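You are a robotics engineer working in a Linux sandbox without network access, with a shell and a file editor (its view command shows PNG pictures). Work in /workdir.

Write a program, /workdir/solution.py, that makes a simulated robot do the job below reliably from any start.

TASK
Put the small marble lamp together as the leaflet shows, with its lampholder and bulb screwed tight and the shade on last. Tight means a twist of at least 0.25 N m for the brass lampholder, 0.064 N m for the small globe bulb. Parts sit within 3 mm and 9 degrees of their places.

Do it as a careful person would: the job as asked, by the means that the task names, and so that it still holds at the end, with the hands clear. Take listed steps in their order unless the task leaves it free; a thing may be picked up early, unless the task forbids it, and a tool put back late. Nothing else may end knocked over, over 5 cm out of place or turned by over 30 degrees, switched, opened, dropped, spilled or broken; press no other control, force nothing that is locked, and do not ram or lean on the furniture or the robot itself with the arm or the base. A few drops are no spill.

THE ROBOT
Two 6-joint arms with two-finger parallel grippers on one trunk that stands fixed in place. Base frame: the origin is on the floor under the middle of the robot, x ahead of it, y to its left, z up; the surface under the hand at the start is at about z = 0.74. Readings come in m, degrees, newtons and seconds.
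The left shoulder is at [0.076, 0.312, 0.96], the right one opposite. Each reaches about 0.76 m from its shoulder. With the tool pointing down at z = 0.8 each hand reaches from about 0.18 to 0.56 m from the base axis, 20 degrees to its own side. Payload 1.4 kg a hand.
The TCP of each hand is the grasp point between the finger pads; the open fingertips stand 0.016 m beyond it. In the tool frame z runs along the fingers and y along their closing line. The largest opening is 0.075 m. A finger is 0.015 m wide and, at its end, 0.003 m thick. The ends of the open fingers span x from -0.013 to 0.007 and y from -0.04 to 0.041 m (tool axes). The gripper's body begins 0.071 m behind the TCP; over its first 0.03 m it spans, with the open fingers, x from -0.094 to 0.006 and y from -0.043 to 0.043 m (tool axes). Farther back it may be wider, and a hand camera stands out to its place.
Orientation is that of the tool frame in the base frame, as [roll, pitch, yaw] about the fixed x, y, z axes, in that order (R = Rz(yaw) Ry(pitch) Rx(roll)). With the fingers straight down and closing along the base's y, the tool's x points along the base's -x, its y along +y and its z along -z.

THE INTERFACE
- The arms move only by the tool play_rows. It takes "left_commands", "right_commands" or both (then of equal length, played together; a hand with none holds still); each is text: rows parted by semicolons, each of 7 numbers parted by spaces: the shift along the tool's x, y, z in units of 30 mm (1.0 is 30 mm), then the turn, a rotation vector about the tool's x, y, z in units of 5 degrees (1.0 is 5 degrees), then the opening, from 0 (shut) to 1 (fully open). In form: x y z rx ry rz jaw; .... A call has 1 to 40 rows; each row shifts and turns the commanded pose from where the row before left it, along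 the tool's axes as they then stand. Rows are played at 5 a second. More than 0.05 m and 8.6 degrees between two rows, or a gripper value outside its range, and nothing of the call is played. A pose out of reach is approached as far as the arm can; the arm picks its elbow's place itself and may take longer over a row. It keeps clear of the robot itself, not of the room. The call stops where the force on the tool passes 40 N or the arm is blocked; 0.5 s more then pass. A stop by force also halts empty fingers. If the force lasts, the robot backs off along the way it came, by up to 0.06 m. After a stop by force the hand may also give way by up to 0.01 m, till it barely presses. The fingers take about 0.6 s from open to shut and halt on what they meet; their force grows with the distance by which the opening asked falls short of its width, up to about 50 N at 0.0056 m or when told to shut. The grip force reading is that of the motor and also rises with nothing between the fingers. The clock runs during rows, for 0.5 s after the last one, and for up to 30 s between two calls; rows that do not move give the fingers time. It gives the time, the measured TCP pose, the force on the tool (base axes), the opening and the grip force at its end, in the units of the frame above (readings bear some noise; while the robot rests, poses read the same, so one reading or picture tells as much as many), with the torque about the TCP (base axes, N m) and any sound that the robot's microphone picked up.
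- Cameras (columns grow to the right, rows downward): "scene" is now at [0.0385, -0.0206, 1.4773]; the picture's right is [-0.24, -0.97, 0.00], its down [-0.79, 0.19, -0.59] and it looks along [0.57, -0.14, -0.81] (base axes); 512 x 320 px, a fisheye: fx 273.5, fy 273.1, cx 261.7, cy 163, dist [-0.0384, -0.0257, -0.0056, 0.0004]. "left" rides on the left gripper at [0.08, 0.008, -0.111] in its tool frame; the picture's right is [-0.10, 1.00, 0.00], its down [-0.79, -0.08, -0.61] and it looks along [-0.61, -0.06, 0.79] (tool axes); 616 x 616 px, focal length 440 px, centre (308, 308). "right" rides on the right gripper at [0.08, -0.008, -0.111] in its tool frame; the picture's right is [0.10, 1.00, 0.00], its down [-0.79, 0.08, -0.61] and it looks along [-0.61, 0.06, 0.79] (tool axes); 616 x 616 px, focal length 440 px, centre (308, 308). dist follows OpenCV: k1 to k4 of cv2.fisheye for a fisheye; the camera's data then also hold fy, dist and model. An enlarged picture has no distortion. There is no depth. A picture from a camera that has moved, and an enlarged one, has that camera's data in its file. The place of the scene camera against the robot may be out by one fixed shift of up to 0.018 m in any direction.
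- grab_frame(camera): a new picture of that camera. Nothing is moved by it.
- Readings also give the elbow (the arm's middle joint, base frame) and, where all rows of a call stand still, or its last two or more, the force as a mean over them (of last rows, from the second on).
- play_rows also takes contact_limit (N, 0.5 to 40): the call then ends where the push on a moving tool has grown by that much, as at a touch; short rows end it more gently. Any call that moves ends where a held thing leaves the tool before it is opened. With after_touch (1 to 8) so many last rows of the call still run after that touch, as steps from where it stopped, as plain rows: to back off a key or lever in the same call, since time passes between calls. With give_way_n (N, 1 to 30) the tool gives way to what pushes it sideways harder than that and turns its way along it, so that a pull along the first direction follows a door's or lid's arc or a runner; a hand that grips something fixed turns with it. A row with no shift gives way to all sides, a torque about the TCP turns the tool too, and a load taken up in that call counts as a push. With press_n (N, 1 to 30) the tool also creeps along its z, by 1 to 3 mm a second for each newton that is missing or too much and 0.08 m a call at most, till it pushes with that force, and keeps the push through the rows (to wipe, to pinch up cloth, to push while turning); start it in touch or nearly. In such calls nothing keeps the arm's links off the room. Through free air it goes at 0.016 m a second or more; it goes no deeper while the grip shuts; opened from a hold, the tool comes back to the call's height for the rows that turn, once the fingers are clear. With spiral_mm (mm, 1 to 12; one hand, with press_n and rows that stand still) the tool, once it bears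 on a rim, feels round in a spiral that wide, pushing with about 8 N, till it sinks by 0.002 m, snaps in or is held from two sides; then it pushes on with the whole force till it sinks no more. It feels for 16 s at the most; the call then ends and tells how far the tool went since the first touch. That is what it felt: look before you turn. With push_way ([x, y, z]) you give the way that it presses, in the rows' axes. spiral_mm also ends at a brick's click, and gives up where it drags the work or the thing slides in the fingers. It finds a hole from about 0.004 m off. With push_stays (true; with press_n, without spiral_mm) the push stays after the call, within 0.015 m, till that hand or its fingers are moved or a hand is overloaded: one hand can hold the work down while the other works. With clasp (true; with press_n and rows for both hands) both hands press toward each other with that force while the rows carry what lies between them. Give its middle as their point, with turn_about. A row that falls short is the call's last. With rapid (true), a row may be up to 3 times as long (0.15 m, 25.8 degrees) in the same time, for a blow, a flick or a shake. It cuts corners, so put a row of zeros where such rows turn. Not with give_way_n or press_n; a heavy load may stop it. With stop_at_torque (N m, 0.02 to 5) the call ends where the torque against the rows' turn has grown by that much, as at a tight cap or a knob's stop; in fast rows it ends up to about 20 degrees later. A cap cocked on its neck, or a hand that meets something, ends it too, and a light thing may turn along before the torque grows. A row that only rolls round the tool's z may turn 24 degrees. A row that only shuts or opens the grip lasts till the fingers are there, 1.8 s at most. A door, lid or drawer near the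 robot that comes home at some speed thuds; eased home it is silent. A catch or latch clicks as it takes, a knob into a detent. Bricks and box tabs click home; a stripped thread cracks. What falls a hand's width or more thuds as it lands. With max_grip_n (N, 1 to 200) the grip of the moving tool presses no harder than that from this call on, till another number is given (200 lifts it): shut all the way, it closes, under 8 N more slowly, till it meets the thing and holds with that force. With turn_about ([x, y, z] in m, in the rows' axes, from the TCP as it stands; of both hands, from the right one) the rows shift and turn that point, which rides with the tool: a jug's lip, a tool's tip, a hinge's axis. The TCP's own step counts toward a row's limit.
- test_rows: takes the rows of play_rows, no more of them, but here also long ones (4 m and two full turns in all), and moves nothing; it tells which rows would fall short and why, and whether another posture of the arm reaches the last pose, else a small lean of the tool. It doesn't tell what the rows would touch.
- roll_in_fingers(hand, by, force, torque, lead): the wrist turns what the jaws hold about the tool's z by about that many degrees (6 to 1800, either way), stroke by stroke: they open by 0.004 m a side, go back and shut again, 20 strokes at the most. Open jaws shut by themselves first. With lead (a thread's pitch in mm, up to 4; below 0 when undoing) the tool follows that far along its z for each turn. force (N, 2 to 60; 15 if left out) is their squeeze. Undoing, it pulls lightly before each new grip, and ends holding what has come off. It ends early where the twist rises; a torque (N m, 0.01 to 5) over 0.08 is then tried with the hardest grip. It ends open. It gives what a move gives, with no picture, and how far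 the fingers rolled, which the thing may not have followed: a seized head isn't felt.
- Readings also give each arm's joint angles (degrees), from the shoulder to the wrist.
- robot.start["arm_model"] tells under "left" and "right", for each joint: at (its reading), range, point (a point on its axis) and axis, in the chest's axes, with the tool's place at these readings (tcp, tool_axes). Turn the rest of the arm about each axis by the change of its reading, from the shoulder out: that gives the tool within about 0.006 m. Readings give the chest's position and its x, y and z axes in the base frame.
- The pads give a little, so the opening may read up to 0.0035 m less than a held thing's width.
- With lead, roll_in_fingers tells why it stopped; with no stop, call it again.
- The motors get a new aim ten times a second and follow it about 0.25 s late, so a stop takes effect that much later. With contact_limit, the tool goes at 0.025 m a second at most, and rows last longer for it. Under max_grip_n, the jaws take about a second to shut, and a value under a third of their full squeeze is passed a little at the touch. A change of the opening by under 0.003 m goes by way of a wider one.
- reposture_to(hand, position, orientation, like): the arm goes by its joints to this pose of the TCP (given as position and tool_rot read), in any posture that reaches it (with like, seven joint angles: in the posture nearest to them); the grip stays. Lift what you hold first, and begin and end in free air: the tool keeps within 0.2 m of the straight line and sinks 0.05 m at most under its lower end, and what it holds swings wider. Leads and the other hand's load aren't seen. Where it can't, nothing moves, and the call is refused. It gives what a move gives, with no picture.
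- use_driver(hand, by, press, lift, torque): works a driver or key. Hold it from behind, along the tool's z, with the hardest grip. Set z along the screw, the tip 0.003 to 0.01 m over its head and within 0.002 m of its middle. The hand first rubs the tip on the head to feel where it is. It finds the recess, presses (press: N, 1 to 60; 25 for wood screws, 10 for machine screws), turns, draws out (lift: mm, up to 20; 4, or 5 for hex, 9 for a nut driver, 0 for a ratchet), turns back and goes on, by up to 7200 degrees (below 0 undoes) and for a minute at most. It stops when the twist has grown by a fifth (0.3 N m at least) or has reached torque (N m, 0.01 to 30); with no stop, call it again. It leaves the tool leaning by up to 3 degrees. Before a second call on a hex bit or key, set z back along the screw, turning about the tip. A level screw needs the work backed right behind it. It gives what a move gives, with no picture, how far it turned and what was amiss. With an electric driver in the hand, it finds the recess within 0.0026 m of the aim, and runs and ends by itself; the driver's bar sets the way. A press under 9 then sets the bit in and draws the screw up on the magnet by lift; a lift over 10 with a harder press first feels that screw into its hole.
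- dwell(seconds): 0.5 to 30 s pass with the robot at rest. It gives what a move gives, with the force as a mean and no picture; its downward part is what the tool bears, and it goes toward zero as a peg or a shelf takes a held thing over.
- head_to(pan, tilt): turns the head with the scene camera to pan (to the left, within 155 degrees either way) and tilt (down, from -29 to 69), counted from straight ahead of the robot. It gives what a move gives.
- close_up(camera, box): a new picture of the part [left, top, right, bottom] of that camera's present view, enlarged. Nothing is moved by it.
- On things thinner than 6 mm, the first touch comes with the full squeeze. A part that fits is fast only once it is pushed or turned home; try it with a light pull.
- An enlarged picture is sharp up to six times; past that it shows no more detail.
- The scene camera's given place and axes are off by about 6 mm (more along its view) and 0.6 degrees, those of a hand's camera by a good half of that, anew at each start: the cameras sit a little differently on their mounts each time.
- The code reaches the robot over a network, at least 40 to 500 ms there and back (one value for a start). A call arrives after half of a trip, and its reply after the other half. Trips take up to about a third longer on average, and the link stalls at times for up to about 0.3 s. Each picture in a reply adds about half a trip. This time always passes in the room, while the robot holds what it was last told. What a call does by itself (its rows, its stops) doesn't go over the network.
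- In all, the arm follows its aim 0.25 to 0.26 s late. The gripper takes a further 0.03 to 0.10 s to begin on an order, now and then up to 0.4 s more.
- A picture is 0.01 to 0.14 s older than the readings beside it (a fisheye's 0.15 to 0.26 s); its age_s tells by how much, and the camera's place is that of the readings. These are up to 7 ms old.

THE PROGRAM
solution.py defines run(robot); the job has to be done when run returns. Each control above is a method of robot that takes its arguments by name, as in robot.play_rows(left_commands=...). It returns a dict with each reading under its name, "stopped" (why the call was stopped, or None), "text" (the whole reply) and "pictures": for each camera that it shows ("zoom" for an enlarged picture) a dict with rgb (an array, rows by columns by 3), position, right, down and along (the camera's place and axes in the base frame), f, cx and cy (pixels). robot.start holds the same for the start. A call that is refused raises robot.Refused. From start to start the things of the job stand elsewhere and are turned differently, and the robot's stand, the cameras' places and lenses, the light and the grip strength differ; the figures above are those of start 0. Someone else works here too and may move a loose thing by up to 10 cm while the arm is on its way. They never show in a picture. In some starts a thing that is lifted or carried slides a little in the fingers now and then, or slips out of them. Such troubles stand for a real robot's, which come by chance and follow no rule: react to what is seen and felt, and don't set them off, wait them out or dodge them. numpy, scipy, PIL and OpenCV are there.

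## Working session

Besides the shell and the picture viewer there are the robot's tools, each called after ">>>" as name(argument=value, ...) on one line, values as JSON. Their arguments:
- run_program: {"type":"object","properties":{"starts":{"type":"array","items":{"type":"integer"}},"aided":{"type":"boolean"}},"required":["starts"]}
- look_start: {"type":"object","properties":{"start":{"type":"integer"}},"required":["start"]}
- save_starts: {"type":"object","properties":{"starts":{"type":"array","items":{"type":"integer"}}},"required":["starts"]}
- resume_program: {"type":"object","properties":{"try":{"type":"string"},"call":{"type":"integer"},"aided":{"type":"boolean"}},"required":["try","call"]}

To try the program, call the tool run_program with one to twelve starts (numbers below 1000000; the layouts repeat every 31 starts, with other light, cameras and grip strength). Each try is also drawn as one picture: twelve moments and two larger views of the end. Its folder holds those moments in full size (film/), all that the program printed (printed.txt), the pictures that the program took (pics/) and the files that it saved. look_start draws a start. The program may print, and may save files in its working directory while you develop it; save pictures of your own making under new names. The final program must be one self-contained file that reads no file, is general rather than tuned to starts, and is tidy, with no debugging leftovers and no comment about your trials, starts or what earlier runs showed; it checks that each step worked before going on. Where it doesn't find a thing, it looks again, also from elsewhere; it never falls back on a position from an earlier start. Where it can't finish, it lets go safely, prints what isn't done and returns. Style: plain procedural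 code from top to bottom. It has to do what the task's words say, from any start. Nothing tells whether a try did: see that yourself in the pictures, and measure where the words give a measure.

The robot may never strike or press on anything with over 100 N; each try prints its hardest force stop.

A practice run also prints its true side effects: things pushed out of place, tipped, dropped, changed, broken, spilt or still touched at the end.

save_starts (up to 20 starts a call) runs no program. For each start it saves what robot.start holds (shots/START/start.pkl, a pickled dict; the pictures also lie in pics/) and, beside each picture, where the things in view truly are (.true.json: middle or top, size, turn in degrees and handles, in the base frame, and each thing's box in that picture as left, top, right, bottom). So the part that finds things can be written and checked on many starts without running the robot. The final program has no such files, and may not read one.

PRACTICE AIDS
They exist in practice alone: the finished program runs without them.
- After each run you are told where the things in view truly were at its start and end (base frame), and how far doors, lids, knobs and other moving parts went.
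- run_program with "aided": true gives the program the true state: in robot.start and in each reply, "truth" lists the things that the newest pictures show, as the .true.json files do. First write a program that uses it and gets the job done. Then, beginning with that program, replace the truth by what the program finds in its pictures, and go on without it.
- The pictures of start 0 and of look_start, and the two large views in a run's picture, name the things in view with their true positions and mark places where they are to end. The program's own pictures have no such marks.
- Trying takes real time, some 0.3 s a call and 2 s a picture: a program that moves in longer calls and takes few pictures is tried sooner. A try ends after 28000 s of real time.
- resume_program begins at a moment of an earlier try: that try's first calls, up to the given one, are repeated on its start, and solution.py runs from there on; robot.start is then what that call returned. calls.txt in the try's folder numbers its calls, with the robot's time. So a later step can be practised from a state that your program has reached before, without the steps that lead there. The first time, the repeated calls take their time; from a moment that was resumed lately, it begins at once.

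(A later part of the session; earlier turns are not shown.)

```bash
cd /workdir; ls; wc -l src/*.py; cat src/10_base.py src/15_parts.py src/20_shapes.py
```

```text
pics
runs
shots
solution.py
src
src_031
src_037
start0
tools
v
    84 src/10_base.py
    49 src/15_parts.py
    75 src/20_shapes.py
   203 src/30_vision.py
   158 src/35_find.py
   153 src/40_arm.py
   260 src/50_motion.py
   325 src/60_look.py
   131 src/70_plan.py
   283 src/80_job.py
   126 src/90_debug.py
    53 src/x0.py
   169 src/x1.py
    32 src/x2.py
    30 src/x3.py
    24 src/x4.py
    30 src/x5.py
    22 src/x6.py
    11 src/x7.py
    14 src/x8.py
    36 src/x9.py
  2268 total
"""Put the small marble lamp together with two soft arms, guided by model fits in the cameras' pictures.

Poses are 4 x 4 matrices in metres. A twist is [shift, rotation vector] about a given point.
The origin of a part is the middle of its underside.
"""
from itertools import product

import cv2
import numpy as np
from scipy.spatial import ConvexHull
from scipy.spatial.transform import Rotation

MM = 0.001
DEG = np.pi / 180
TABLE = 0.74
UP = np.array([0.0, 0.0, 1.0])
HANDS = ("left", "right")
SIDE = {"left": 1, "right": -1}
OTHER = {"left": "right", "right": "left"}


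# ---------------------------------------------------------------- poses

def rot(vector):
    return cv2.Rodrigues(np.asarray(vector, float))[0]


def rotvec(R):
    return Rotation.from_matrix(R).as_rotvec()


def pose(p=(0, 0, 0), R=np.eye(3)):
    T = np.eye(4)
    T[:3, :3], T[:3, 3] = R, p
    return T


def upright(p, yaw=0.0):
    return pose(p, rot(UP * yaw))


def inv(T):
    return pose(-T[:3, :3].T @ T[:3, 3], T[:3, :3].T)


def apply(T, points):
    return np.asarray(points, float) @ T[:3, :3].T + T[:3, 3]


def raised(T, height):
    return pose(UP * height) @ T


def twisted(T, twist, about):
    R = rot(twist[3:])
    return pose(about + twist[:3] - R @ about, R) @ T


def twist_between(A, B, about):
    """The twist that takes pose A to pose B."""
    D = B @ inv(A)
    return np.r_[apply(D, about) - about, rotvec(D[:3, :3])]


def yaw_of(T):
    return np.arctan2(-T[0, 1], T[1, 1])


def lean_of(T):
    return np.arccos(np.clip(T[2, 2], -1, 1))


def wrap(angle, period=2 * np.pi):
    return (angle + period / 2) % period - period / 2


def unit(v):
    return v / (np.linalg.norm(v, axis=-1, keepdims=True) + 1e-12)


def tool_axes(yaw, slant):
    """Fingers closing level, pointing toward the heading yaw, slanted away from straight down."""
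    return rot(UP * yaw) @ np.diag([-1.0, 1.0, -1.0]) @ rot([0, -slant, 0])


# ---------------------------------------------------------------- the lamp

ORDER = ["taper", "band", "green", "band", "green", "band", "flared", "holder", "bulb", "shade"]
EXTRAS = ["leaflet", "foot", "tray", "ring"]

# Heights over the table: of the tray's ridges, the foot's plate and the rod's top; of each part's underside
# where it ends up, and where it first meets the lamp.
RIDGE, PLATE, ROD_TOP = 0.015, 0.024, 0.191
SEAT = np.array([24, 84, 89, 103, 108, 122, 127, 177, 199, 193]) * MM
ENTRY = [ROD_TOP] * 8 + [0.215, 0.263]

# The turn that leaves a part the same (degrees); its weight and the force to grip it with (newtons); how far it
# tends to slide ahead between the fingers (millimetres) and to roll, pitch and swivel there (degrees).
PARTS = {kind: dict(zip(("alike", "weight", "force", "slide", "wobble"), row)) for kind, row in {
    "taper": (90, 2.8, 50, 3.0, (1, 3, 1)),
    "band": (90, 0.5, 30, 3.0, (0.8, 0.8, 0.8)),
    "green": (90, 0.4, 30, 3.0, (1, 2, 1)),
    "flared": (90, 2.2, 50, 3.0, (1, 3, 1)),
    "holder": (15, 1.5, 35, 3.0, (1, 3, 1)),
    "bulb": (15, 0.2, 20, 3.0, (4, 1.5, 4)),
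    "shade": (120, 0.6, 25, 0.7, (2, 3, 6)),
}.items()}

# How to hold a part that rests at a certain tilt (millimetres, degrees). The hand stops to look at the hover
# height, then lays a point of the tool (pad) on a point of the part (spot), at one of the slants against the part.
TIP, PAD = (6, 0, 16), (-2, 0, 7)
HOLDS = [dict(zip(("kind", "tilt", "width", "hover", "pad", "spot", "slants"), row)) for row in [
    ("taper", 0, 40, 45, TIP, (0, 0, 46), (-40, 75)),
    ("taper", 97.6, 45, 65, PAD, (0, 0, 35), (-150, 150)),
    ("band", 0, 38, 40, TIP, (-2, 0, 0.5), (0, 75)),
    ("green", 0, 36, 40, (0, 0, 12), (2, 0, 10), (-40, 75)),
    ("green", 90, 36, 50, (0, 0, 11), (0, 0, 7), (-150, 150)),
    ("flared", 0, 50, 45, PAD, (2, 0, 48), (-40, 75)),
    ("flared", 82, 47, 65, PAD, (0, 0, 32), (-150, 150)),
    ("flared", 180, 45, 65, PAD, (0, 0, 24), (80, 280)),
    ("holder", 0, 42, 42, (-1, 0, 11), (1.5, 0, 33.5), (-40, 75)),
    ("holder", 56.7, 42, 60, (-1, 0, 11), (0, 0, 33.5), (-40, 75)),
    ("holder", 112, 56, 65, PAD, (0, 0, 20.5), (80, 280)),
    ("holder", 180, 56, 60, PAD, (0, 0, 20.5), (80, 280)),
    ("bulb", 0, 40, 52, (-1, 0, 5), (0, 0, 44), (-40, 75)),
    ("bulb", 71.4, 40, 52, (-1, 0, 5), (0, 0, 44), (-130, 130)),
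    ("shade", 0, 3, 52, (-10, 0, -10), (0, 74, 98), (0, 75)),
]]

# Length and pitch of the threads, and the twist (N m, beyond that of running free) at which they are left.
THREADS = {"holder": {"length": 5.5 * MM, "pitch": 1.25 * MM, "tight": 0.31},
           "bulb": {"length": 8.7 * MM, "pitch": 2.8 * MM, "tight": 0.14}}



# ---------------------------------------------------------------- shapes (given in millimetres)

def solid(points_mm, seen=True, hides=True):
    """A convex piece: its face planes, and its edges with the normals of the two faces at each."""
    points = np.asarray(points_mm, float) * MM
    hull = ConvexHull(points)
    normals = hull.equations[:, :3]
    edges = [[*points[np.delete(hull.simplices[i], k)], normals[i], normals[j]]
             for i, around in enumerate(hull.neighbors) for k, j in enumerate(around)
             if seen and i < j and normals[i] @ normals[j] < 0.99999]
    middle = (points.min(0) + points.max(0)) / 2
    return {"points": points, "planes": np.unique(hull.equations.round(7), axis=0), "hides": hides,
            "edges": np.array(edges).reshape(-1, 4, 3), "middle": middle,
            "radius": np.linalg.norm(points - middle, axis=1).max()}


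def square(*levels, **kind):
    """A piece of square section from (width, height) levels."""
    return solid([(a * w / 2, b * w / 2, z) for w, z in levels for a in (-1, 1) for b in (-1, 1)], **kind)


def turned(*levels, **kind):
    """A round piece from (diameter, height) levels."""
    angles = np.arange(32) * np.pi / 16
    return solid([(d / 2 * np.cos(a), d / 2 * np.sin(a), z) for d, z in levels for a in angles], **kind)


def box(xs, ys, zs, **kind):
    return solid([(x, y, z) for x in xs for y in ys for z in zs], **kind)


def mark(section, width, z):
    """The outline of a hole or ring on a level face."""
    return section((width, z), (width - 0.1, z + 0.01), hides=False)


def wire(*points_mm):
    """A line that shows from every side."""
    points = np.asarray(points_mm, float) * MM
    return {"points": points, "hides": False, "edges": np.array([[a, b, UP, -UP] for a, b in zip(points, points[1:])])}


def lifted(shape, height):
    return [solid((piece["points"] + UP * height) / MM, len(piece["edges"]) > 0, piece["hides"]) for piece in shape]


def block(below, above, height):
    return [square((below, 0), (above, height)), mark(square, 13.3, height), mark(square, 13.3, -0.01)]


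def shade_shape():
    wall = [solid([(r * np.cos(a), r * np.sin(a), z) for a in (k * np.pi / 8 - 0.02, (k + 1) * np.pi / 8 + 0.02)
                   for r in (72, 74.5) for z in (0, 89)], seen=False) for k in range(16)]
    return wall + [turned((150, 0), (150, 90), hides=False), mark(turned, 58, 9), mark(turned, 47, 9)]


SHAPES = {
    "foot": [square((130, 0), (130, 24)), square((12, 24), (12, 172), (9, 176)), turned((7.8, 176), (7.8, 190))],
    "taper": block(52, 36, 60),
    "band": block(38, 38, 5),
    "green": block(36, 36, 14),
    "flared": block(36, 50, 50),
    "holder": [turned((31, 0), (31, 19)), turned((56, 19), (56, 22)), turned((43, 22), (43, 38)),
               mark(turned, 15.3, 38)],
    "bulb": [turned((8.5, 0.3), (13.9, 3.8), (13.9, 16)), turned((16.8, 15.6), (30.8, 32)),
             turned(*[(40 * np.cos(a * DEG), 44 + 20 * np.sin(a * DEG)) for a in range(-47, 86, 12)])],
    "shade": shade_shape(),
    "ring": [turned((52, 0), (52, 15)), mark(turned, 15, 15)],
    "tray": [box((-35, 35), (-105, 105), (0, 5))] + [box((-25, 25), (y - 11, y + 11), (5, 15)) for y in (-70, 0, 70)],
    "leaflet": [solid([(x, y, z) for y in (-210, 210) for x, z in ((-96, 2), (40, 265), (96, 0))])],
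}
DOT = [(-45, 0, 24.5)]
SPOKES = [(r * np.cos(a), r * np.sin(a), 7.5) for a in np.arange(3) * 120 * DEG for r in range(33, 73)]
```

```bash
cd /workdir; cat src/60_look.py
```

```text
# ---------------------------------------------------------------- looking

STANDING = firmness([1.5, 1.5, 0.2], [FLAT, FLAT, 1.5])
THREADED = firmness([0.5, 0.5, 3], [0.2, 0.2, 1.5])


def scene_view(w, box):
    picture = w["robot"].close_up(camera="scene", box=[int(edge) for edge in box])["pictures"]["zoom"]
    view = make_view(picture, w["scene"])
    arms = [body for hand in HANDS for body in arm_bodies(hand, true_pose(w[hand]), w[hand]["opening"])]
    view["arms"] = [dict(body, T=inv(view["T"]) @ body["T"]) for body in arms + [TRUNK]]
    return view


def scene_close_up(w, point, radius):
    """An enlarged view of the scene camera round a point."""
    lens = w["lens"]
    x, y, z = apply(inv(w["scene"] @ camera_pose(lens)), point)
    angle = np.arctan2(np.hypot(x, y), z)
    angle *= 1 + sum(k * angle ** (2 * n + 2) for n, k in enumerate(lens["dist"]))
    half = np.clip(lens["f"] * radius / np.linalg.norm([x, y, z]), 42, 155)
    middle = [lens["cx"], lens["cy"]] + lens["f"] * angle * unit(np.array([x, y]))
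    middle = middle.clip(half, np.array(lens["rgb"].shape[1::-1]) - half)
    return scene_view(w, [*(middle - half), *(middle + half)])


def table_view(w):
    """A sharp view of the whole table."""
    w["lens"] = w["robot"].grab_frame(camera="scene")["pictures"]["scene"]
    return mosaic([scene_view(w, [left, top, left + 136, top + 136]) for left in (72, 190, 308) for top in (56, 136)])


def level_scene(w, view):
    """Correct the scene camera so that the things found stand upright on the table."""
    ties = [(thing, None, thing["T"], firmness([50, 50, FLAT], [FLAT, FLAT, 3])) for thing in w["things"]]
    bodies = [thing for thing in w["things"] if thing["kind"] != "leaflet"]
    adjust([view], bodies, [], [(view, None, view["read"], firmness(12, 0.6))] + ties, view["T"][:3, 3], (6, 5, 4, 3, 2, 2, 1.5))
    w["scene"] = view["T"] @ inv(view["read"])
    for leaflet in things_of(w, "leaflet"):
        lay_on(view, leaflet, bodies, [-2 * DEG, 0, 2 * DEG], 0.04)


def things_of(w, kind):
    return [thing for thing in w["things"] if thing["kind"] == kind]


def missing(w, kind):
    """How many things of this kind should be on the table and aren't accounted for."""
    return (EXTRAS + ORDER[w["done"]:]).count(kind) - len(things_of(w, kind))


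def find_all(w, view, colours, *kinds):
    """Find the missing things of these kinds, the surest first.

    Once the work has begun, parts may have fallen over, or onto the tray.
    """
    while any(missing(w, kind) for kind in kinds):
        rests, known = [(kind, 0) for kind in kinds], w["things"]
        if w["done"] or w["tried"]:
            rests += [(hold["kind"], hold["tilt"]) for hold in HOLDS if hold["kind"] in kinds and hold["tilt"]]
            known = things_but(w, *things_of(w, "tray"))
        found = [find(view, colours, kind, w["lamp"]["shape"] if kind == "foot" else SHAPES[kind],
                      known if kind == ORDER[w["done"]] else w["things"], tilt) for kind, tilt in rests if missing(w, kind)]
        thing = max(found, key=lambda entry: entry["likeness"])
        if thing["likeness"] < 0.25:
            return
        w["things"].append(thing)


def find_bands(w, view, colours):
    """Bands that lie on the tray's ridges."""
    for tray in things_of(w, "tray"):
        for y in (-0.07, 0, 0.07):
            band = {"kind": "band", "shape": SHAPES["band"], "T": tray["T"] @ pose([0, y, RIDGE])}
            lay_on(view, band, w["things"], [-2 * DEG, 0, 2 * DEG], 0.004)
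            known = any(np.linalg.norm(middle_of(other) - middle_of(band)) < 0.02 for other in things_of(w, "band"))
            if missing(w, "band") and not known and coloured(view, band, [], colours) > 0.6 and support(view, band, [])[0] > 0.3:
                w["things"].append(band)


def in_place(view, thing, things, colours):
    others = [other for other in things if other is not thing and other["kind"] != "tray"]
    share, count = support(view, thing, things)
    return coloured(view, thing, others, colours) > 0.45 and (share > 0.4 or count < 8)


def on_lamp(w, part):
    off = np.linalg.norm(part["T"][:2, 3] - w["lamp"]["T"][:2, 3])
    return off < 0.012 and 0.01 < height_of(part) < ENTRY[w["done"]] - 0.004


def find_on_lamp(w, view, colours):
    """The part of the present step, if it has been left at some height on the lamp or has fallen on its plate."""
    step, kind, foot = w["done"], ORDER[w["done"]], w["lamp"]["T"]
    tries = [{"kind": kind, "shape": SHAPES[kind], "T": raised(foot, height)}
             for height in np.arange(SEAT[step], ENTRY[step] - 0.004, MM)]
    for hold, x, y in product(HOLDS, (-0.04, 0, 0.04), (-0.04, 0, 0.04)):
        if hold["kind"] == kind and (x or y):
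            part = dict(tries[0], T=foot @ pose([x, y, PLATE]) @ resting(SHAPES[kind], hold["tilt"]))
            lay_on(view, part, w["things"], turns_to_try(kind, hold["tilt"]), 0.025)
            if 0.02 < np.abs(apply(inv(foot), middle_of(part))[:2]).max() < 0.067 and support(view, part, w["things"])[1] > 25:
                tries.append(part)
    part = max(tries, key=lambda thing: support(view, thing, w["things"])[0] * coloured(view, thing, [], colours))
    if support(view, part, w["things"])[0] > 0.55 and coloured(view, part, [], colours) > 0.6:
        w["things"].append(part)


def turn_by_marks(w, thing, marks_mm, turns):
    """Give the thing the one of these turns at which its brass marks stand out best from what lies beside them."""
    view, scores = scene_close_up(w, middle_of(thing), 0.1), []
    _, green, blue = np.moveaxis(np.log(cv2.GaussianBlur(view["rgb"], (0, 0), 1.5) + 4), 2, 0)
    for turn in turns:
        points = np.array([apply(thing["T"] @ upright([0, 0, 0], turn + beside * DEG), np.array(marks_mm) * MM)
                           for beside in (0, -16, 16)])
        seen = ~hidden(view["T"][:3, 3], points[0], w["things"]) & ~behind_arms(view, points[0])
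        yellow = sample(green - blue, project(view, points))
        scores.append(((yellow[0] - yellow[1:].max(0)).clip(0, 0.6) - 0.1) @ seen - 0.01 * abs(turn))
    thing["T"] = thing["T"] @ upright([0, 0, 0], turns[np.argmax(scores)])


def see_spokes(w, shade, reach):
    turn_by_marks(w, shade, SPOKES, np.arange(-reach, reach, 0.5) * DEG)
    for arm in (w[hand] for hand in HANDS if w[hand]["held"] is shade):
        arm["grip"] = inv(true_pose(arm)) @ shade["T"]


def survey(w):
    """Keep the things that still show where they were, and find the others."""
    view, first = table_view(w), not any(w[hand]["calibrated"] for hand in HANDS)
    colours = colour_masks(view)
    held = [w[hand]["held"] for hand in HANDS if w[hand]["held"]]
    w["things"] = held + [thing for thing in things_but(w, *held) if in_place(view, thing, w["things"], colours)]
    for kind in ("leaflet", "foot"):
        find_all(w, view, colours, kind)
    if missing(w, "foot"):
        if first:
            w["robot"].head_to(pan=25 * (-1) ** len(w["troubles"]), tilt=55)
            w["things"] = []
        raise RuntimeError("the lamp's foot isn't in sight")
    w["lamp"] = things_of(w, "foot")[0]
    if w["tried"] and missing(w, ORDER[w["done"]]):
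        find_on_lamp(w, view, colours)
    for kind in ("shade", "tray"):
        find_all(w, view, colours, kind)
    if first:
        level_scene(w, view)
    find_bands(w, view, colours)
    for kinds in (["holder", "ring", "band"], ["taper", "flared", "bulb"], ["green"]):
        find_all(w, view, colours, *kinds)
    if first:
        level_scene(w, view)
    turn_by_marks(w, w["lamp"], DOT, np.arange(4) * 90 * DEG)
    for shade in things_of(w, "shade"):
        if not any(shade is part for part in held):
            see_spokes(w, shade, 60)


def mount_of(arm):
    return twisted(np.eye(4), arm["errors"][MOUNT], CAMERA)


def hand_picture(w, arm):
    return w["robot"].grab_frame(camera=arm["name"])["pictures"][arm["name"]]


def hand_view(arm, picture):
    tool = true_pose(arm)
    view = make_view(picture, tool @ mount_of(arm) @ inv(arm["read"]))
    view["arms"] = hand_bodies(inv(view["T"]) @ tool, arm["opening"]) + [dict(TRUNK, T=inv(view["T"]))]
    return view


def learn(arm, model, twist, after):
    """Update the arm's errors from the twist that a fit gave its camera, and the covariance it left."""
    before = model @ arm["doubt"] @ model.T
    gain = arm["doubt"] @ model.T @ np.linalg.inv(before)
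    arm["errors"] = arm["errors"] + gain @ twist
    arm["doubt"] = arm["doubt"] - gain @ (before - after) @ gain.T


def see_fingers(arm, picture):
    """Learn the camera's place on the hand from where the fingers show."""
    view = hand_view(arm, picture)
    view["T"], view["arms"] = inv(true_pose(arm)) @ view["T"], []
    start, fingers = view["T"], fingers_at(np.eye(4), arm["opening"], FINGER_LINES)
    points, ways = (np.concatenate(part) for part in zip(*[outline(view, finger, []) for finger in fingers]))
    doubt = arm["doubt"][MOUNT, MOUNT]
    shift = best_shift(view, points, ways, 12000 * np.sqrt(doubt[1, 1]))[1]
    view["T"] = start @ pose(np.r_[-shift * 0.13 / view["f"], 0])
    after = adjust([view], fingers, [], [(view, None, start, np.linalg.inv(doubt))], CAMERA, (8, 6, 4, 3, 2, 1.5))
    if min(support(view, finger, [])[0] for finger in fingers) > 0.6:
        learn(arm, np.eye(len(ERROR_SPREAD))[MOUNT], twist_between(start, view["T"], CAMERA), after)


def in_fingers(arm):
    """How a held part may lie against where it is taken to be."""
    part = PARTS[arm["held"]["kind"]]
    return firmness([part["slide"], 0.7, 3], part["wobble"], rot(UP * yaw_of(true_pose(arm))))


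def borne_out(views, body, bodies):
    """The share of the body's outline that these views bear out; a glimpse of it counts for less."""
    shares, counts = np.array([support(view, body, bodies) for view in views]).T
    return shares @ np.sqrt(counts) / (np.sqrt(counts).sum() + 1)


def seek_in_fingers(arm, views, part, bodies):
    """Fit the held part anew, from all the ways in which it may have slid or turned between the fingers."""
    tool, start, slide = true_pose(arm), part["T"], 2 * PARTS[part["kind"]]["slide"]
    axes, about = rot(UP * yaw_of(tool)), apply(tool, np.array(arm["hold"]["pad"]) * MM)
    ways = product((-slide, 0, slide), (-12, -6, 0, 6), [0], (-10, 0, 10))
    if part["kind"] == "bulb":
        ways = product([0], (-6, 0), range(-30, 31, 10), range(-30, 31, 10))
    tries = [(borne_out(views, part, bodies) + 0.05, start)]
    for ahead, up, roll, pitch in ways:
        part["T"] = twisted(start, np.r_[axes @ [ahead, 0, up] * MM, axes @ [roll, pitch, 0] * DEG], about)
        for reaches in ((8, 5), (3, 1.5)):
            adjust(views, [part], bodies, [(part, None, part["T"], in_fingers(arm) / 4)], about, reaches)
        far = np.linalg.norm(twist_between(start, part["T"], about) * np.repeat([5, 0.25], 3))
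        tries.append((borne_out(views, part, bodies) - far, part["T"]))
    part["T"] = max(tries, key=lambda entry: entry[0])[1]


def look(w, arm, focus, from_head=False, picture=None):
    """Fit the hand's camera, the thing in focus and any held part to new pictures.

    Returns whether they all showed as expected; only then is anything learnt.
    """
    held, about = arm["held"], true_pose(arm)[:3, 3]
    view = hand_view(arm, picture or hand_picture(w, arm))
    start, model = view["T"], error_model(arm["name"], arm["read"], arm["load"], about)
    doubt = model @ arm["doubt"] @ model.T
    near = [thing for thing in w["things"] if thing is focus or thing is held or
            (thing["kind"] not in ("leaflet", "shade") and in_picture(view, project(view, middle_of(thing)), -60))]
    screens = [thing for thing in w["things"] if not any(thing is other for other in near)]
    views = [view] + ([scene_close_up(w, middle_of(held or focus) - UP * 0.03, 0.06 + width_of(held or focus) / 2)] if from_head else [])
    places = [v["T"] for v in views]
    swing = 3 * np.sqrt(np.trace(doubt[3:, 3:]) + np.trace(doubt[:3, :3]) / 0.2 ** 2)
    for coarse in (swing > 4 * DEG, swing <= 4 * DEG):
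        copies = [dict(thing) for thing in near]
        checked = [copy for copy, thing in zip(copies, near) if thing is focus or thing is held]
        for v, T in zip(views, places):
            v["T"] = T
        ties = [(view, None, start, np.linalg.inv(doubt))] + [(v, None, v["T"], firmness(0.8, 0.15)) for v in views[1:]]
        for copy, thing in zip(copies, near):
            firm = (in_fingers(arm) if thing is held else 100 * STANDING if thing is w["lamp"] else
                    THREADED if on_lamp(w, thing) else STANDING)
            ties.append((copy, view if thing is held else None, thing["T"], firm))
        if coarse:
            swing_camera(view, [copy for copy, thing in zip(copies, near) if thing is not held], screens, np.clip(swing, 3 * DEG, 12 * DEG))
            for copy, thing in zip(copies, near):
                if thing is held:
                    copy["T"] = view["T"] @ inv(start) @ thing["T"]
        after = adjust(views, copies, screens, ties, about, (12, 8, 6, 4, 3, 2, 1.5))
        for copy, thing in zip(copies, near):
            if thing is held and borne_out(views, copy, copies + screens) < 0.7:
                seek_in_fingers(arm, views, copy, copies + screens)
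        if all(borne_out(views, copy, copies + screens) > 0.46 for copy in checked):
            learn(arm, model, twist_between(start, view["T"], about), after[:6, :6])
            for copy, thing in zip(copies, near):
                if thing is held or (thing is focus and thing is not w["lamp"]):
                    thing["T"] = copy["T"]
            if held:
                arm["grip"] = inv(true_pose(arm)) @ held["T"]
            return True
    return False


def lies_askew(w, arm, part):
    """Fit a loose part anew, from all the ways in which it may lean on something. Tells whether one fits better."""
    picture = hand_picture(w, arm)
    look(w, arm, part, picture=picture)
    start, about, rough = part["T"], middle_of(part), []
    views = [hand_view(arm, picture), scene_close_up(w, about, 0.08)]
    best = max(borne_out(views, part, things_but(w, part)) + 0.15, 0.6)
    for turn in Rotation.from_quat(np.random.default_rng(0).normal(size=(3000, 4))).as_rotvec() if best < 0.9 else []:
        T = twisted(start, np.r_[UP * 0.005, turn], about)
        points, ways = outline(dict(views[0], arms=[]), dict(part, T=T), [], 10)
        if len(points) and (T[2, 2] > 0 or part["kind"] not in ("band", "green")):
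            score, shift = best_shift(views[0], points, ways, 50)
            rough.append((score, slid(views[0], T, about, shift)))
    for _, T in sorted(rough, key=lambda entry: entry[0])[-40:]:
        trial = dict(part, T=T)
        adjust(views, [trial], [], [(trial, None, T, firmness(5, 8))], about, (14, 10, 7, 5, 3, 1.5))
        if borne_out(views, trial, []) > best and levels_of(trial).min() > TABLE - 0.004:
            best = borne_out(views, trial, [])
            part["T"] = min((trial["T"] @ upright([0, 0, 0], turn) for turn in like_turns(part["kind"])), key=lambda T: T[2, 0])
    return part["T"] is not start


def search(w, kind):
    """Look over the table with the hands' cameras, for a part that the head doesn't see."""
    for hand, (x, y, heading) in product(HANDS, ((0.25, 0.22, -95), (0.5, 0.22, -70), (0.36, 0.25, 70))):
        arm, goal = w[hand], pose([x, y * SIDE[hand], 0.97], tool_axes(heading * DEG * SIDE[hand], 0))
        if missing(w, kind) and room(arm, [goal], hand_balls(FULL_OPENING), w["things"])[0] > 0.02:
            park(w, w[OTHER[hand]])
            arm["jaw"] = FULL_OPENING
            travel(w, arm, goal)
            view = hand_view(arm, hand_picture(w, arm))
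            colours = colour_masks(view)
            find_bands(w, view, colours)
            find_all(w, view, colours, kind)


def calibrate(w, arm):
    """Learn the arm's errors by looking at the lamp's foot from several sides."""
    hand, foot = arm["name"], w["lamp"]["T"][:3, 3]
    bearing, seen = stance_of(hand, w["lamp"]["T"])[0], 0
    for turn, slant, back, height, jaw in ((-30, 15, 0.15, 0.19, 0.07), (5, 25, 0.14, 0.17, 0.05), (40, 25, 0.13, 0.16, 0.065),
                                           (20, 45, 0.12, 0.14, 0.06)):
        heading = bearing - SIDE[hand] * turn * DEG
        goal = pose(foot + [-back * np.cos(heading), -back * np.sin(heading), height], tool_axes(heading, slant * DEG))
        if room(arm, [goal], hand_balls(FULL_OPENING), obstacles(w, arm))[0] > 0.025 and joint_room(arm, goal) > 6 * DEG:
            arm["jaw"] = jaw
            travel(w, arm, goal)
            picture = hand_picture(w, arm)
            see_fingers(arm, picture)
            if not look(w, arm, w["lamp"], picture=picture):
                break
            seen += 1
    if not seen:
        raise RuntimeError(f"the {hand} hand's camera doesn't show the lamp's foot")
    arm["calibrated"], arm["misread"] = True, joints_for(hand, arm["read"])[0] - joints_for(hand, true_pose(arm))[0]
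```

```bash
cd /workdir; cat src/80_job.py
```

```text
# ---------------------------------------------------------------- handling the parts

def holds(arm):
    return abs(arm["opening"] / MM + 1.5 - arm["hold"]["width"]) < 5 and arm["opening"] > 0.4 * MM


def check_hold(arm):
    if not holds(arm):
        raise RuntimeError(f"the {arm['hold']['kind']} isn't between the fingers")


def check_look(w, arm, focus, **options):
    if look(w, arm, focus, **options):
        return
    move(w, arm, [arm["aim"]])
    if not look(w, arm, focus, **options):
        raise RuntimeError(f"the {focus['kind']}{' or the held part' if arm['held'] else ''} isn't where it should be")


def close_on(w, arm, part):
    set_jaw(w, arm, 0, max_grip_n=PARTS[part["kind"]]["force"])
    check_hold(arm)
    arm["held"] = part


def take(w):
    """Grip the next part, and lift it unless it is on the rod or in its thread already. Returns the arm."""
    kind = ORDER[w["done"]]
    if not things_of(w, kind):
        search(w, kind)
    parts = [part for part in things_of(w, kind) if on_lamp(w, part)] or things_of(w, kind)
    if not parts:
        raise RuntimeError(f"the {kind} isn't in sight")
    cost, arm, grasp, part = min(((*best_grasp(w, part, part["T"]), part) for part in parts), key=lambda entry: entry[0])
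    if np.isinf(cost):
        raise RuntimeError(f"no hand can take the {kind}")
    w["tried"].append((arm["name"], part["T"] @ grasp))
    park(w, w[OTHER[arm["name"]]])
    arm["hold"] = hold_for(kind, part["T"])
    arm["jaw"], hover = open_width(arm["hold"]), arm["hold"]["hover"] * MM
    travel(w, arm, raised(part["T"] @ grasp, hover))
    if w["done"] in w["troubles"] and not on_lamp(w, part) and lies_askew(w, arm, part):
        raise RuntimeError(f"the {kind} lies askew")
    check_look(w, arm, part)
    settle(w, arm, raised(part["T"] @ grasp, hover - 0.015), 2 * MM)
    if lower(w, arm, raised(part["T"] @ grasp, 3 * MM), 0.012, force=6) > 4 * MM:
        raise RuntimeError(f"the hand can't get down to the {kind}")
    check_look(w, arm, part)
    settle(w, arm, part["T"] @ grasp)
    close_on(w, arm, part)
    arm["grip"], arm["load"], arm["aim"] = inv(true_pose(arm)) @ part["T"], PARTS[kind]["weight"], arm["read"]
    if kind == "shade" or not on_lamp(w, part):
        lift(w, arm, 0.085 if on_lamp(w, part) else 0.04)
        check_hold(arm)
    return arm


def put_down(w, arm):
    part, spot = arm["held"], best_spot(w, arm)
    travel(w, arm, raised(spot @ inv(arm["grip"]), 0.03))
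    look(w, arm, part, from_head=True)
    settle(w, arm, raised(spot @ inv(arm["grip"]), 0.015), 2 * MM)
    lower(w, arm, raised(spot @ inv(arm["grip"]), -0.01), 0.004, guided=True, force=3.5)
    bear_down(w, arm, 0.3)
    let_go(w, arm, open_width(arm["hold"]))
    part["T"] = twisted(spot, twist_between(spot, part["T"], spot[:3, 3]) * [1, 1, 0, 0, 0, 1], spot[:3, 3])
    lift(w, arm, arm["hold"]["hover"] * MM)


def tool_for(w, arm, yaw, height):
    """Where the tool must be for the held part to stand on the lamp's axis."""
    return w["lamp"]["T"] @ upright(UP * height, yaw) @ inv(arm["grip"])


def line_up(w, arm, yaw):
    """Hold the part over the lamp, looking and correcting till a new look changes nothing."""
    entry = ENTRY[w["done"]]
    travel(w, arm, tool_for(w, arm, yaw, entry + 0.022))
    for count in range(4):
        check_hold(arm)
        before = arm["held"]["T"]
        check_look(w, arm, w["lamp"], from_head=True)
        if arm["held"]["kind"] == "shade":
            see_spokes(w, arm["held"], 20)
        change = twist_between(before, arm["held"]["T"], before[:3, 3])
        settle(w, arm, tool_for(w, arm, yaw, entry + 0.007), 1.3 * MM)
        if count and np.linalg.norm(change[:3]) < 1.5 * MM and abs(change[5]) < 2 * DEG:
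            return


def rub_round(w, arm, yaw, radius, guided):
    """Press the held part lightly on what it has caught on, and take it once round the lamp's axis with a wiggle."""
    part, about = arm["held"], arm["held"]["T"][:3, 3]
    way = twist_between(arm["read"], reading_for(arm, tool_for(w, arm, yaw, height_of(part))), about)
    middle = twisted(arm["read"], way * (0.5 if guided else 1), about)
    arm["load"] = PARTS[part["kind"]]["weight"] - (2.2 if guided else 1.3)
    move(w, arm, [twisted(middle, radius * np.array([np.cos(a), np.sin(a), 0, 0, 0, 12 * np.sin(2 * a)]), about)
                  for a in np.arange(13) * np.pi / 6] + [middle])
    arm["load"] = PARTS[part["kind"]]["weight"]


def slide_on(w, arm, yaw):
    """Lower the held part onto the lamp, as far as it goes without turning."""
    step, kind = w["done"], arm["held"]["kind"]
    rest = SEAT[step] + (THREADS[kind]["length"] if kind in THREADS else drop_of(step, inv(arm["grip"])))
    on_rod, stages = ENTRY[step] == ROD_TOP, [(ENTRY[step] - 0.008, 0.004, False)]
    if kind not in THREADS:
        stages += [(ENTRY[step] - 0.03, 0.007, on_rod), (rest + 0.006, 0.016 if on_rod else 0.008, on_rod)]
    for height, stride, guided in stages:
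        goal, radii = tool_for(w, arm, yaw, height), [2, 3, 1.5] if kind == "bulb" else [2, 3, 4, 1.5, 2.5, 3.5, 5, 2, 3, 6]
        while lower(w, arm, goal, stride, guided) > 4 * MM:
            if not radii:
                raise RuntimeError(f"the {kind} doesn't go down")
            rub_round(w, arm, yaw, radii.pop(0) * MM, guided)
    lower(w, arm, tool_for(w, arm, yaw, rest - 1 * MM), 0.004, guided=True)


def grip_anew(w, arm, yaw, first, height):
    """Open the fingers, swing them back round the part to the start of a stroke, and close them."""
    part = arm["held"]
    let_go(w, arm, open_width(arm["hold"]) - 0.004)
    move(w, arm, [reading_for(arm, tool_for(w, arm, turn, height)) for turn in [*np.linspace(yaw, first, 13), first]])
    for _ in range(3):
        settle(w, arm, tool_for(w, arm, first, height), 2.5 * MM)
        set_jaw(w, arm, 0, max_grip_n=PARTS[part["kind"]]["force"])
        if holds(arm):
            break
        let_go(w, arm, open_width(arm["hold"]) - 0.004)
        arm["grip"] = arm["grip"] @ pose(-UP * 2.5 * MM)
        lift(w, arm, 2.5 * MM)
    check_hold(arm)
    arm["held"] = part


def screw_in(w, arm, yaw):
    """Turn the held part clockwise, notch by notch and stroke by stroke, till the twist says that it is tight."""
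    part, seat = arm["held"], SEAT[w["done"]]
    check_look(w, arm, w["lamp"], from_head=True)
    if np.linalg.norm(part["T"][:2, 3] - w["lamp"]["T"][:2, 3]) > 5 * MM or lean_of(part["T"]) > 10 * DEG:
        rise_clear(w, arm)
        raise RuntimeError(f"the {part['kind']} has missed its thread")
    thread, height = THREADS[part["kind"]], min(height_of(part), seat + THREADS[part["kind"]]["length"])
    first, last = best_stroke(w, arm, yaw)
    twists = [0.05] * 5
    while min(twists[-2:]) < min(np.median(twists), 0.2) + thread["tight"]:
        if height < seat - 1.5 * thread["pitch"]:
            raise RuntimeError(f"the {part['kind']} doesn't get tight")
        if yaw < last + 2 * DEG:
            grip_anew(w, arm, yaw, first, max(height, seat))
            yaw = first
        angle = min(yaw - last, NOTCH if twists[-1] < np.median(twists) + 0.09 else 3 * DEG)
        yaw, height, arm["load"] = yaw - angle, height - thread["pitch"] * angle / (2 * np.pi), -1.0
        move(w, arm, [reading_for(arm, tool_for(w, arm, yaw, max(height, seat)))])
        twists.append(arm["twist"])


def leave(w, arm, yaw):
    """Let go of the part on the lamp, see where it sits, and take the hand away."""
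    part = arm["held"]
    if part["kind"] not in THREADS:
        bear_down(w, arm, 0.5)
    let_go(w, arm, open_width(arm["hold"]))
    part["T"] = w["lamp"]["T"] @ upright(UP * SEAT[w["done"]], yaw)
    rise_clear(w, arm)
    check_look(w, arm, part, from_head=True)
    if part["kind"] == "shade":
        park(w, arm)
        see_spokes(w, part, 20)


def rise_clear(w, arm):
    """Go straight up, till the hand and its load are above what stands near."""
    now = true_pose(arm)[:3, 3]
    near = [thing for thing in things_but(w, arm["held"]) if np.linalg.norm(thing["T"][:2, 3] - now[:2]) < 0.11]
    top = max([levels_of(thing).max() for thing in near if thing["kind"] != "leaflet"] + [TABLE + 0.02])
    lowest = min(now[2] - 0.02, levels_of(arm["held"]).min() if arm["held"] else np.inf)
    if lowest < top + 0.01:
        lift(w, arm, top + 0.015 - lowest)


def seated_part(w):
    """The part of the present step, if it has been seen in its place on the lamp."""
    for part in things_of(w, ORDER[w["done"]]):
        turn = wrap(yaw_of(inv(w["lamp"]["T"]) @ part["T"]), 120 * DEG) if part["kind"] == "shade" else 0
        if on_lamp(w, part) and abs(height_of(part) - SEAT[w["done"]]) < 4 * MM and max(lean_of(part["T"]), abs(turn)) < 5 * DEG:
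            return part
    return None


def fit_part(w):
    """Bring the next part from wherever it is to its place on the lamp."""
    kind, arm = ORDER[w["done"]], next((w[hand] for hand in HANDS if w[hand]["held"]), None)
    if arm or kind in THREADS or not seated_part(w):
        arm = arm or take(w)
        for _ in range(3):
            if best_yaw(w, arm) is None and not on_lamp(w, arm["held"]):
                put_down(w, arm)
                arm = take(w)
        if on_lamp(w, arm["held"]):
            yaw = like_turn(kind, inv(w["lamp"]["T"]) @ arm["held"]["T"])
        else:
            yaw = best_yaw(w, arm)
            if yaw is None:
                raise RuntimeError(f"no hand can bring the {kind} to the lamp")
            line_up(w, arm, yaw)
        slide_on(w, arm, yaw)
        if kind in THREADS:
            screw_in(w, arm, yaw)
        leave(w, arm, yaw)
    part = seated_part(w)
    if not part:
        raise RuntimeError(f"the {kind} doesn't sit right")
    w["things"] = things_but(w, part)
    w["lamp"]["shape"] = w["lamp"]["shape"] + lifted(part["shape"], SEAT[w["done"]])
    w["done"], w["tried"] = w["done"] + 1, []


# ---------------------------------------------------------------- the job

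def back_off(w):
    """After a trouble: open the fingers unless they carry a part clear of the lamp, and take the arms away."""
    for arm in (w[hand] for hand in HANDS):
        part = arm["held"]
        if part and (on_lamp(w, part) or not holds(arm)):
            w["things"] = things_but(w, part)
            let_go(w, arm, open_width(arm["hold"]))
        elif not part and arm["jaw"] == 0:
            let_go(w, arm, arm["opening"] + 0.022)
        rise_clear(w, arm)
    for hand in HANDS:
        park(w, w[hand])


def new_world(robot):
    w = {"robot": robot, "things": [], "scene": np.eye(4), "lamp": {"shape": SHAPES["foot"]}, "done": 0, "tried": [],
         "troubles": []}
    for hand in HANDS:
        w[hand] = new_arm(hand, robot.start)
    robot.head_to(pan=0, tilt=60)
    return w


def empty_hands(w):
    for arm in (w[hand] for hand in HANDS if w[hand]["held"]):
        put_down(w, arm)
        park(w, arm)


def assemble(w):
    """Go on with the lamp from wherever things stand. A part that gives trouble again is sought and taken anew."""
    kind, troubles = ORDER[w["done"]], w["troubles"].count(w["done"])
    back_off(w)
    survey(w)
    if troubles > 1:
        empty_hands(w)
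    for hand in HANDS[::-1]:
        if not w[hand]["calibrated"]:
            park(w, w[OTHER[hand]])
            calibrate(w, w[hand])
    if troubles in (3, 6):
        w["things"] = things_but(w, *[part for part in things_of(w, kind) if not on_lamp(w, part)])
        search(w, kind)
    while w["done"] < len(ORDER):
        fit_part(w)


def attempt(w, work):
    try:
        work(w)
    except (RuntimeError, w["robot"].Refused) as trouble:
        print(f"After {w['done']} of {len(ORDER)} parts: {trouble}.")
        w["troubles"].append(w["done"])


def run(robot):
    w = new_world(robot)
    while w["done"] < len(ORDER) and w["troubles"].count(w["done"]) < 8:
        attempt(w, assemble)
    for work in (back_off, empty_hands, back_off):
        attempt(w, work)
    print("The lamp is put together." if w["done"] == len(ORDER) else f"Not fitted: {', '.join(ORDER[w['done']:])}.")
```

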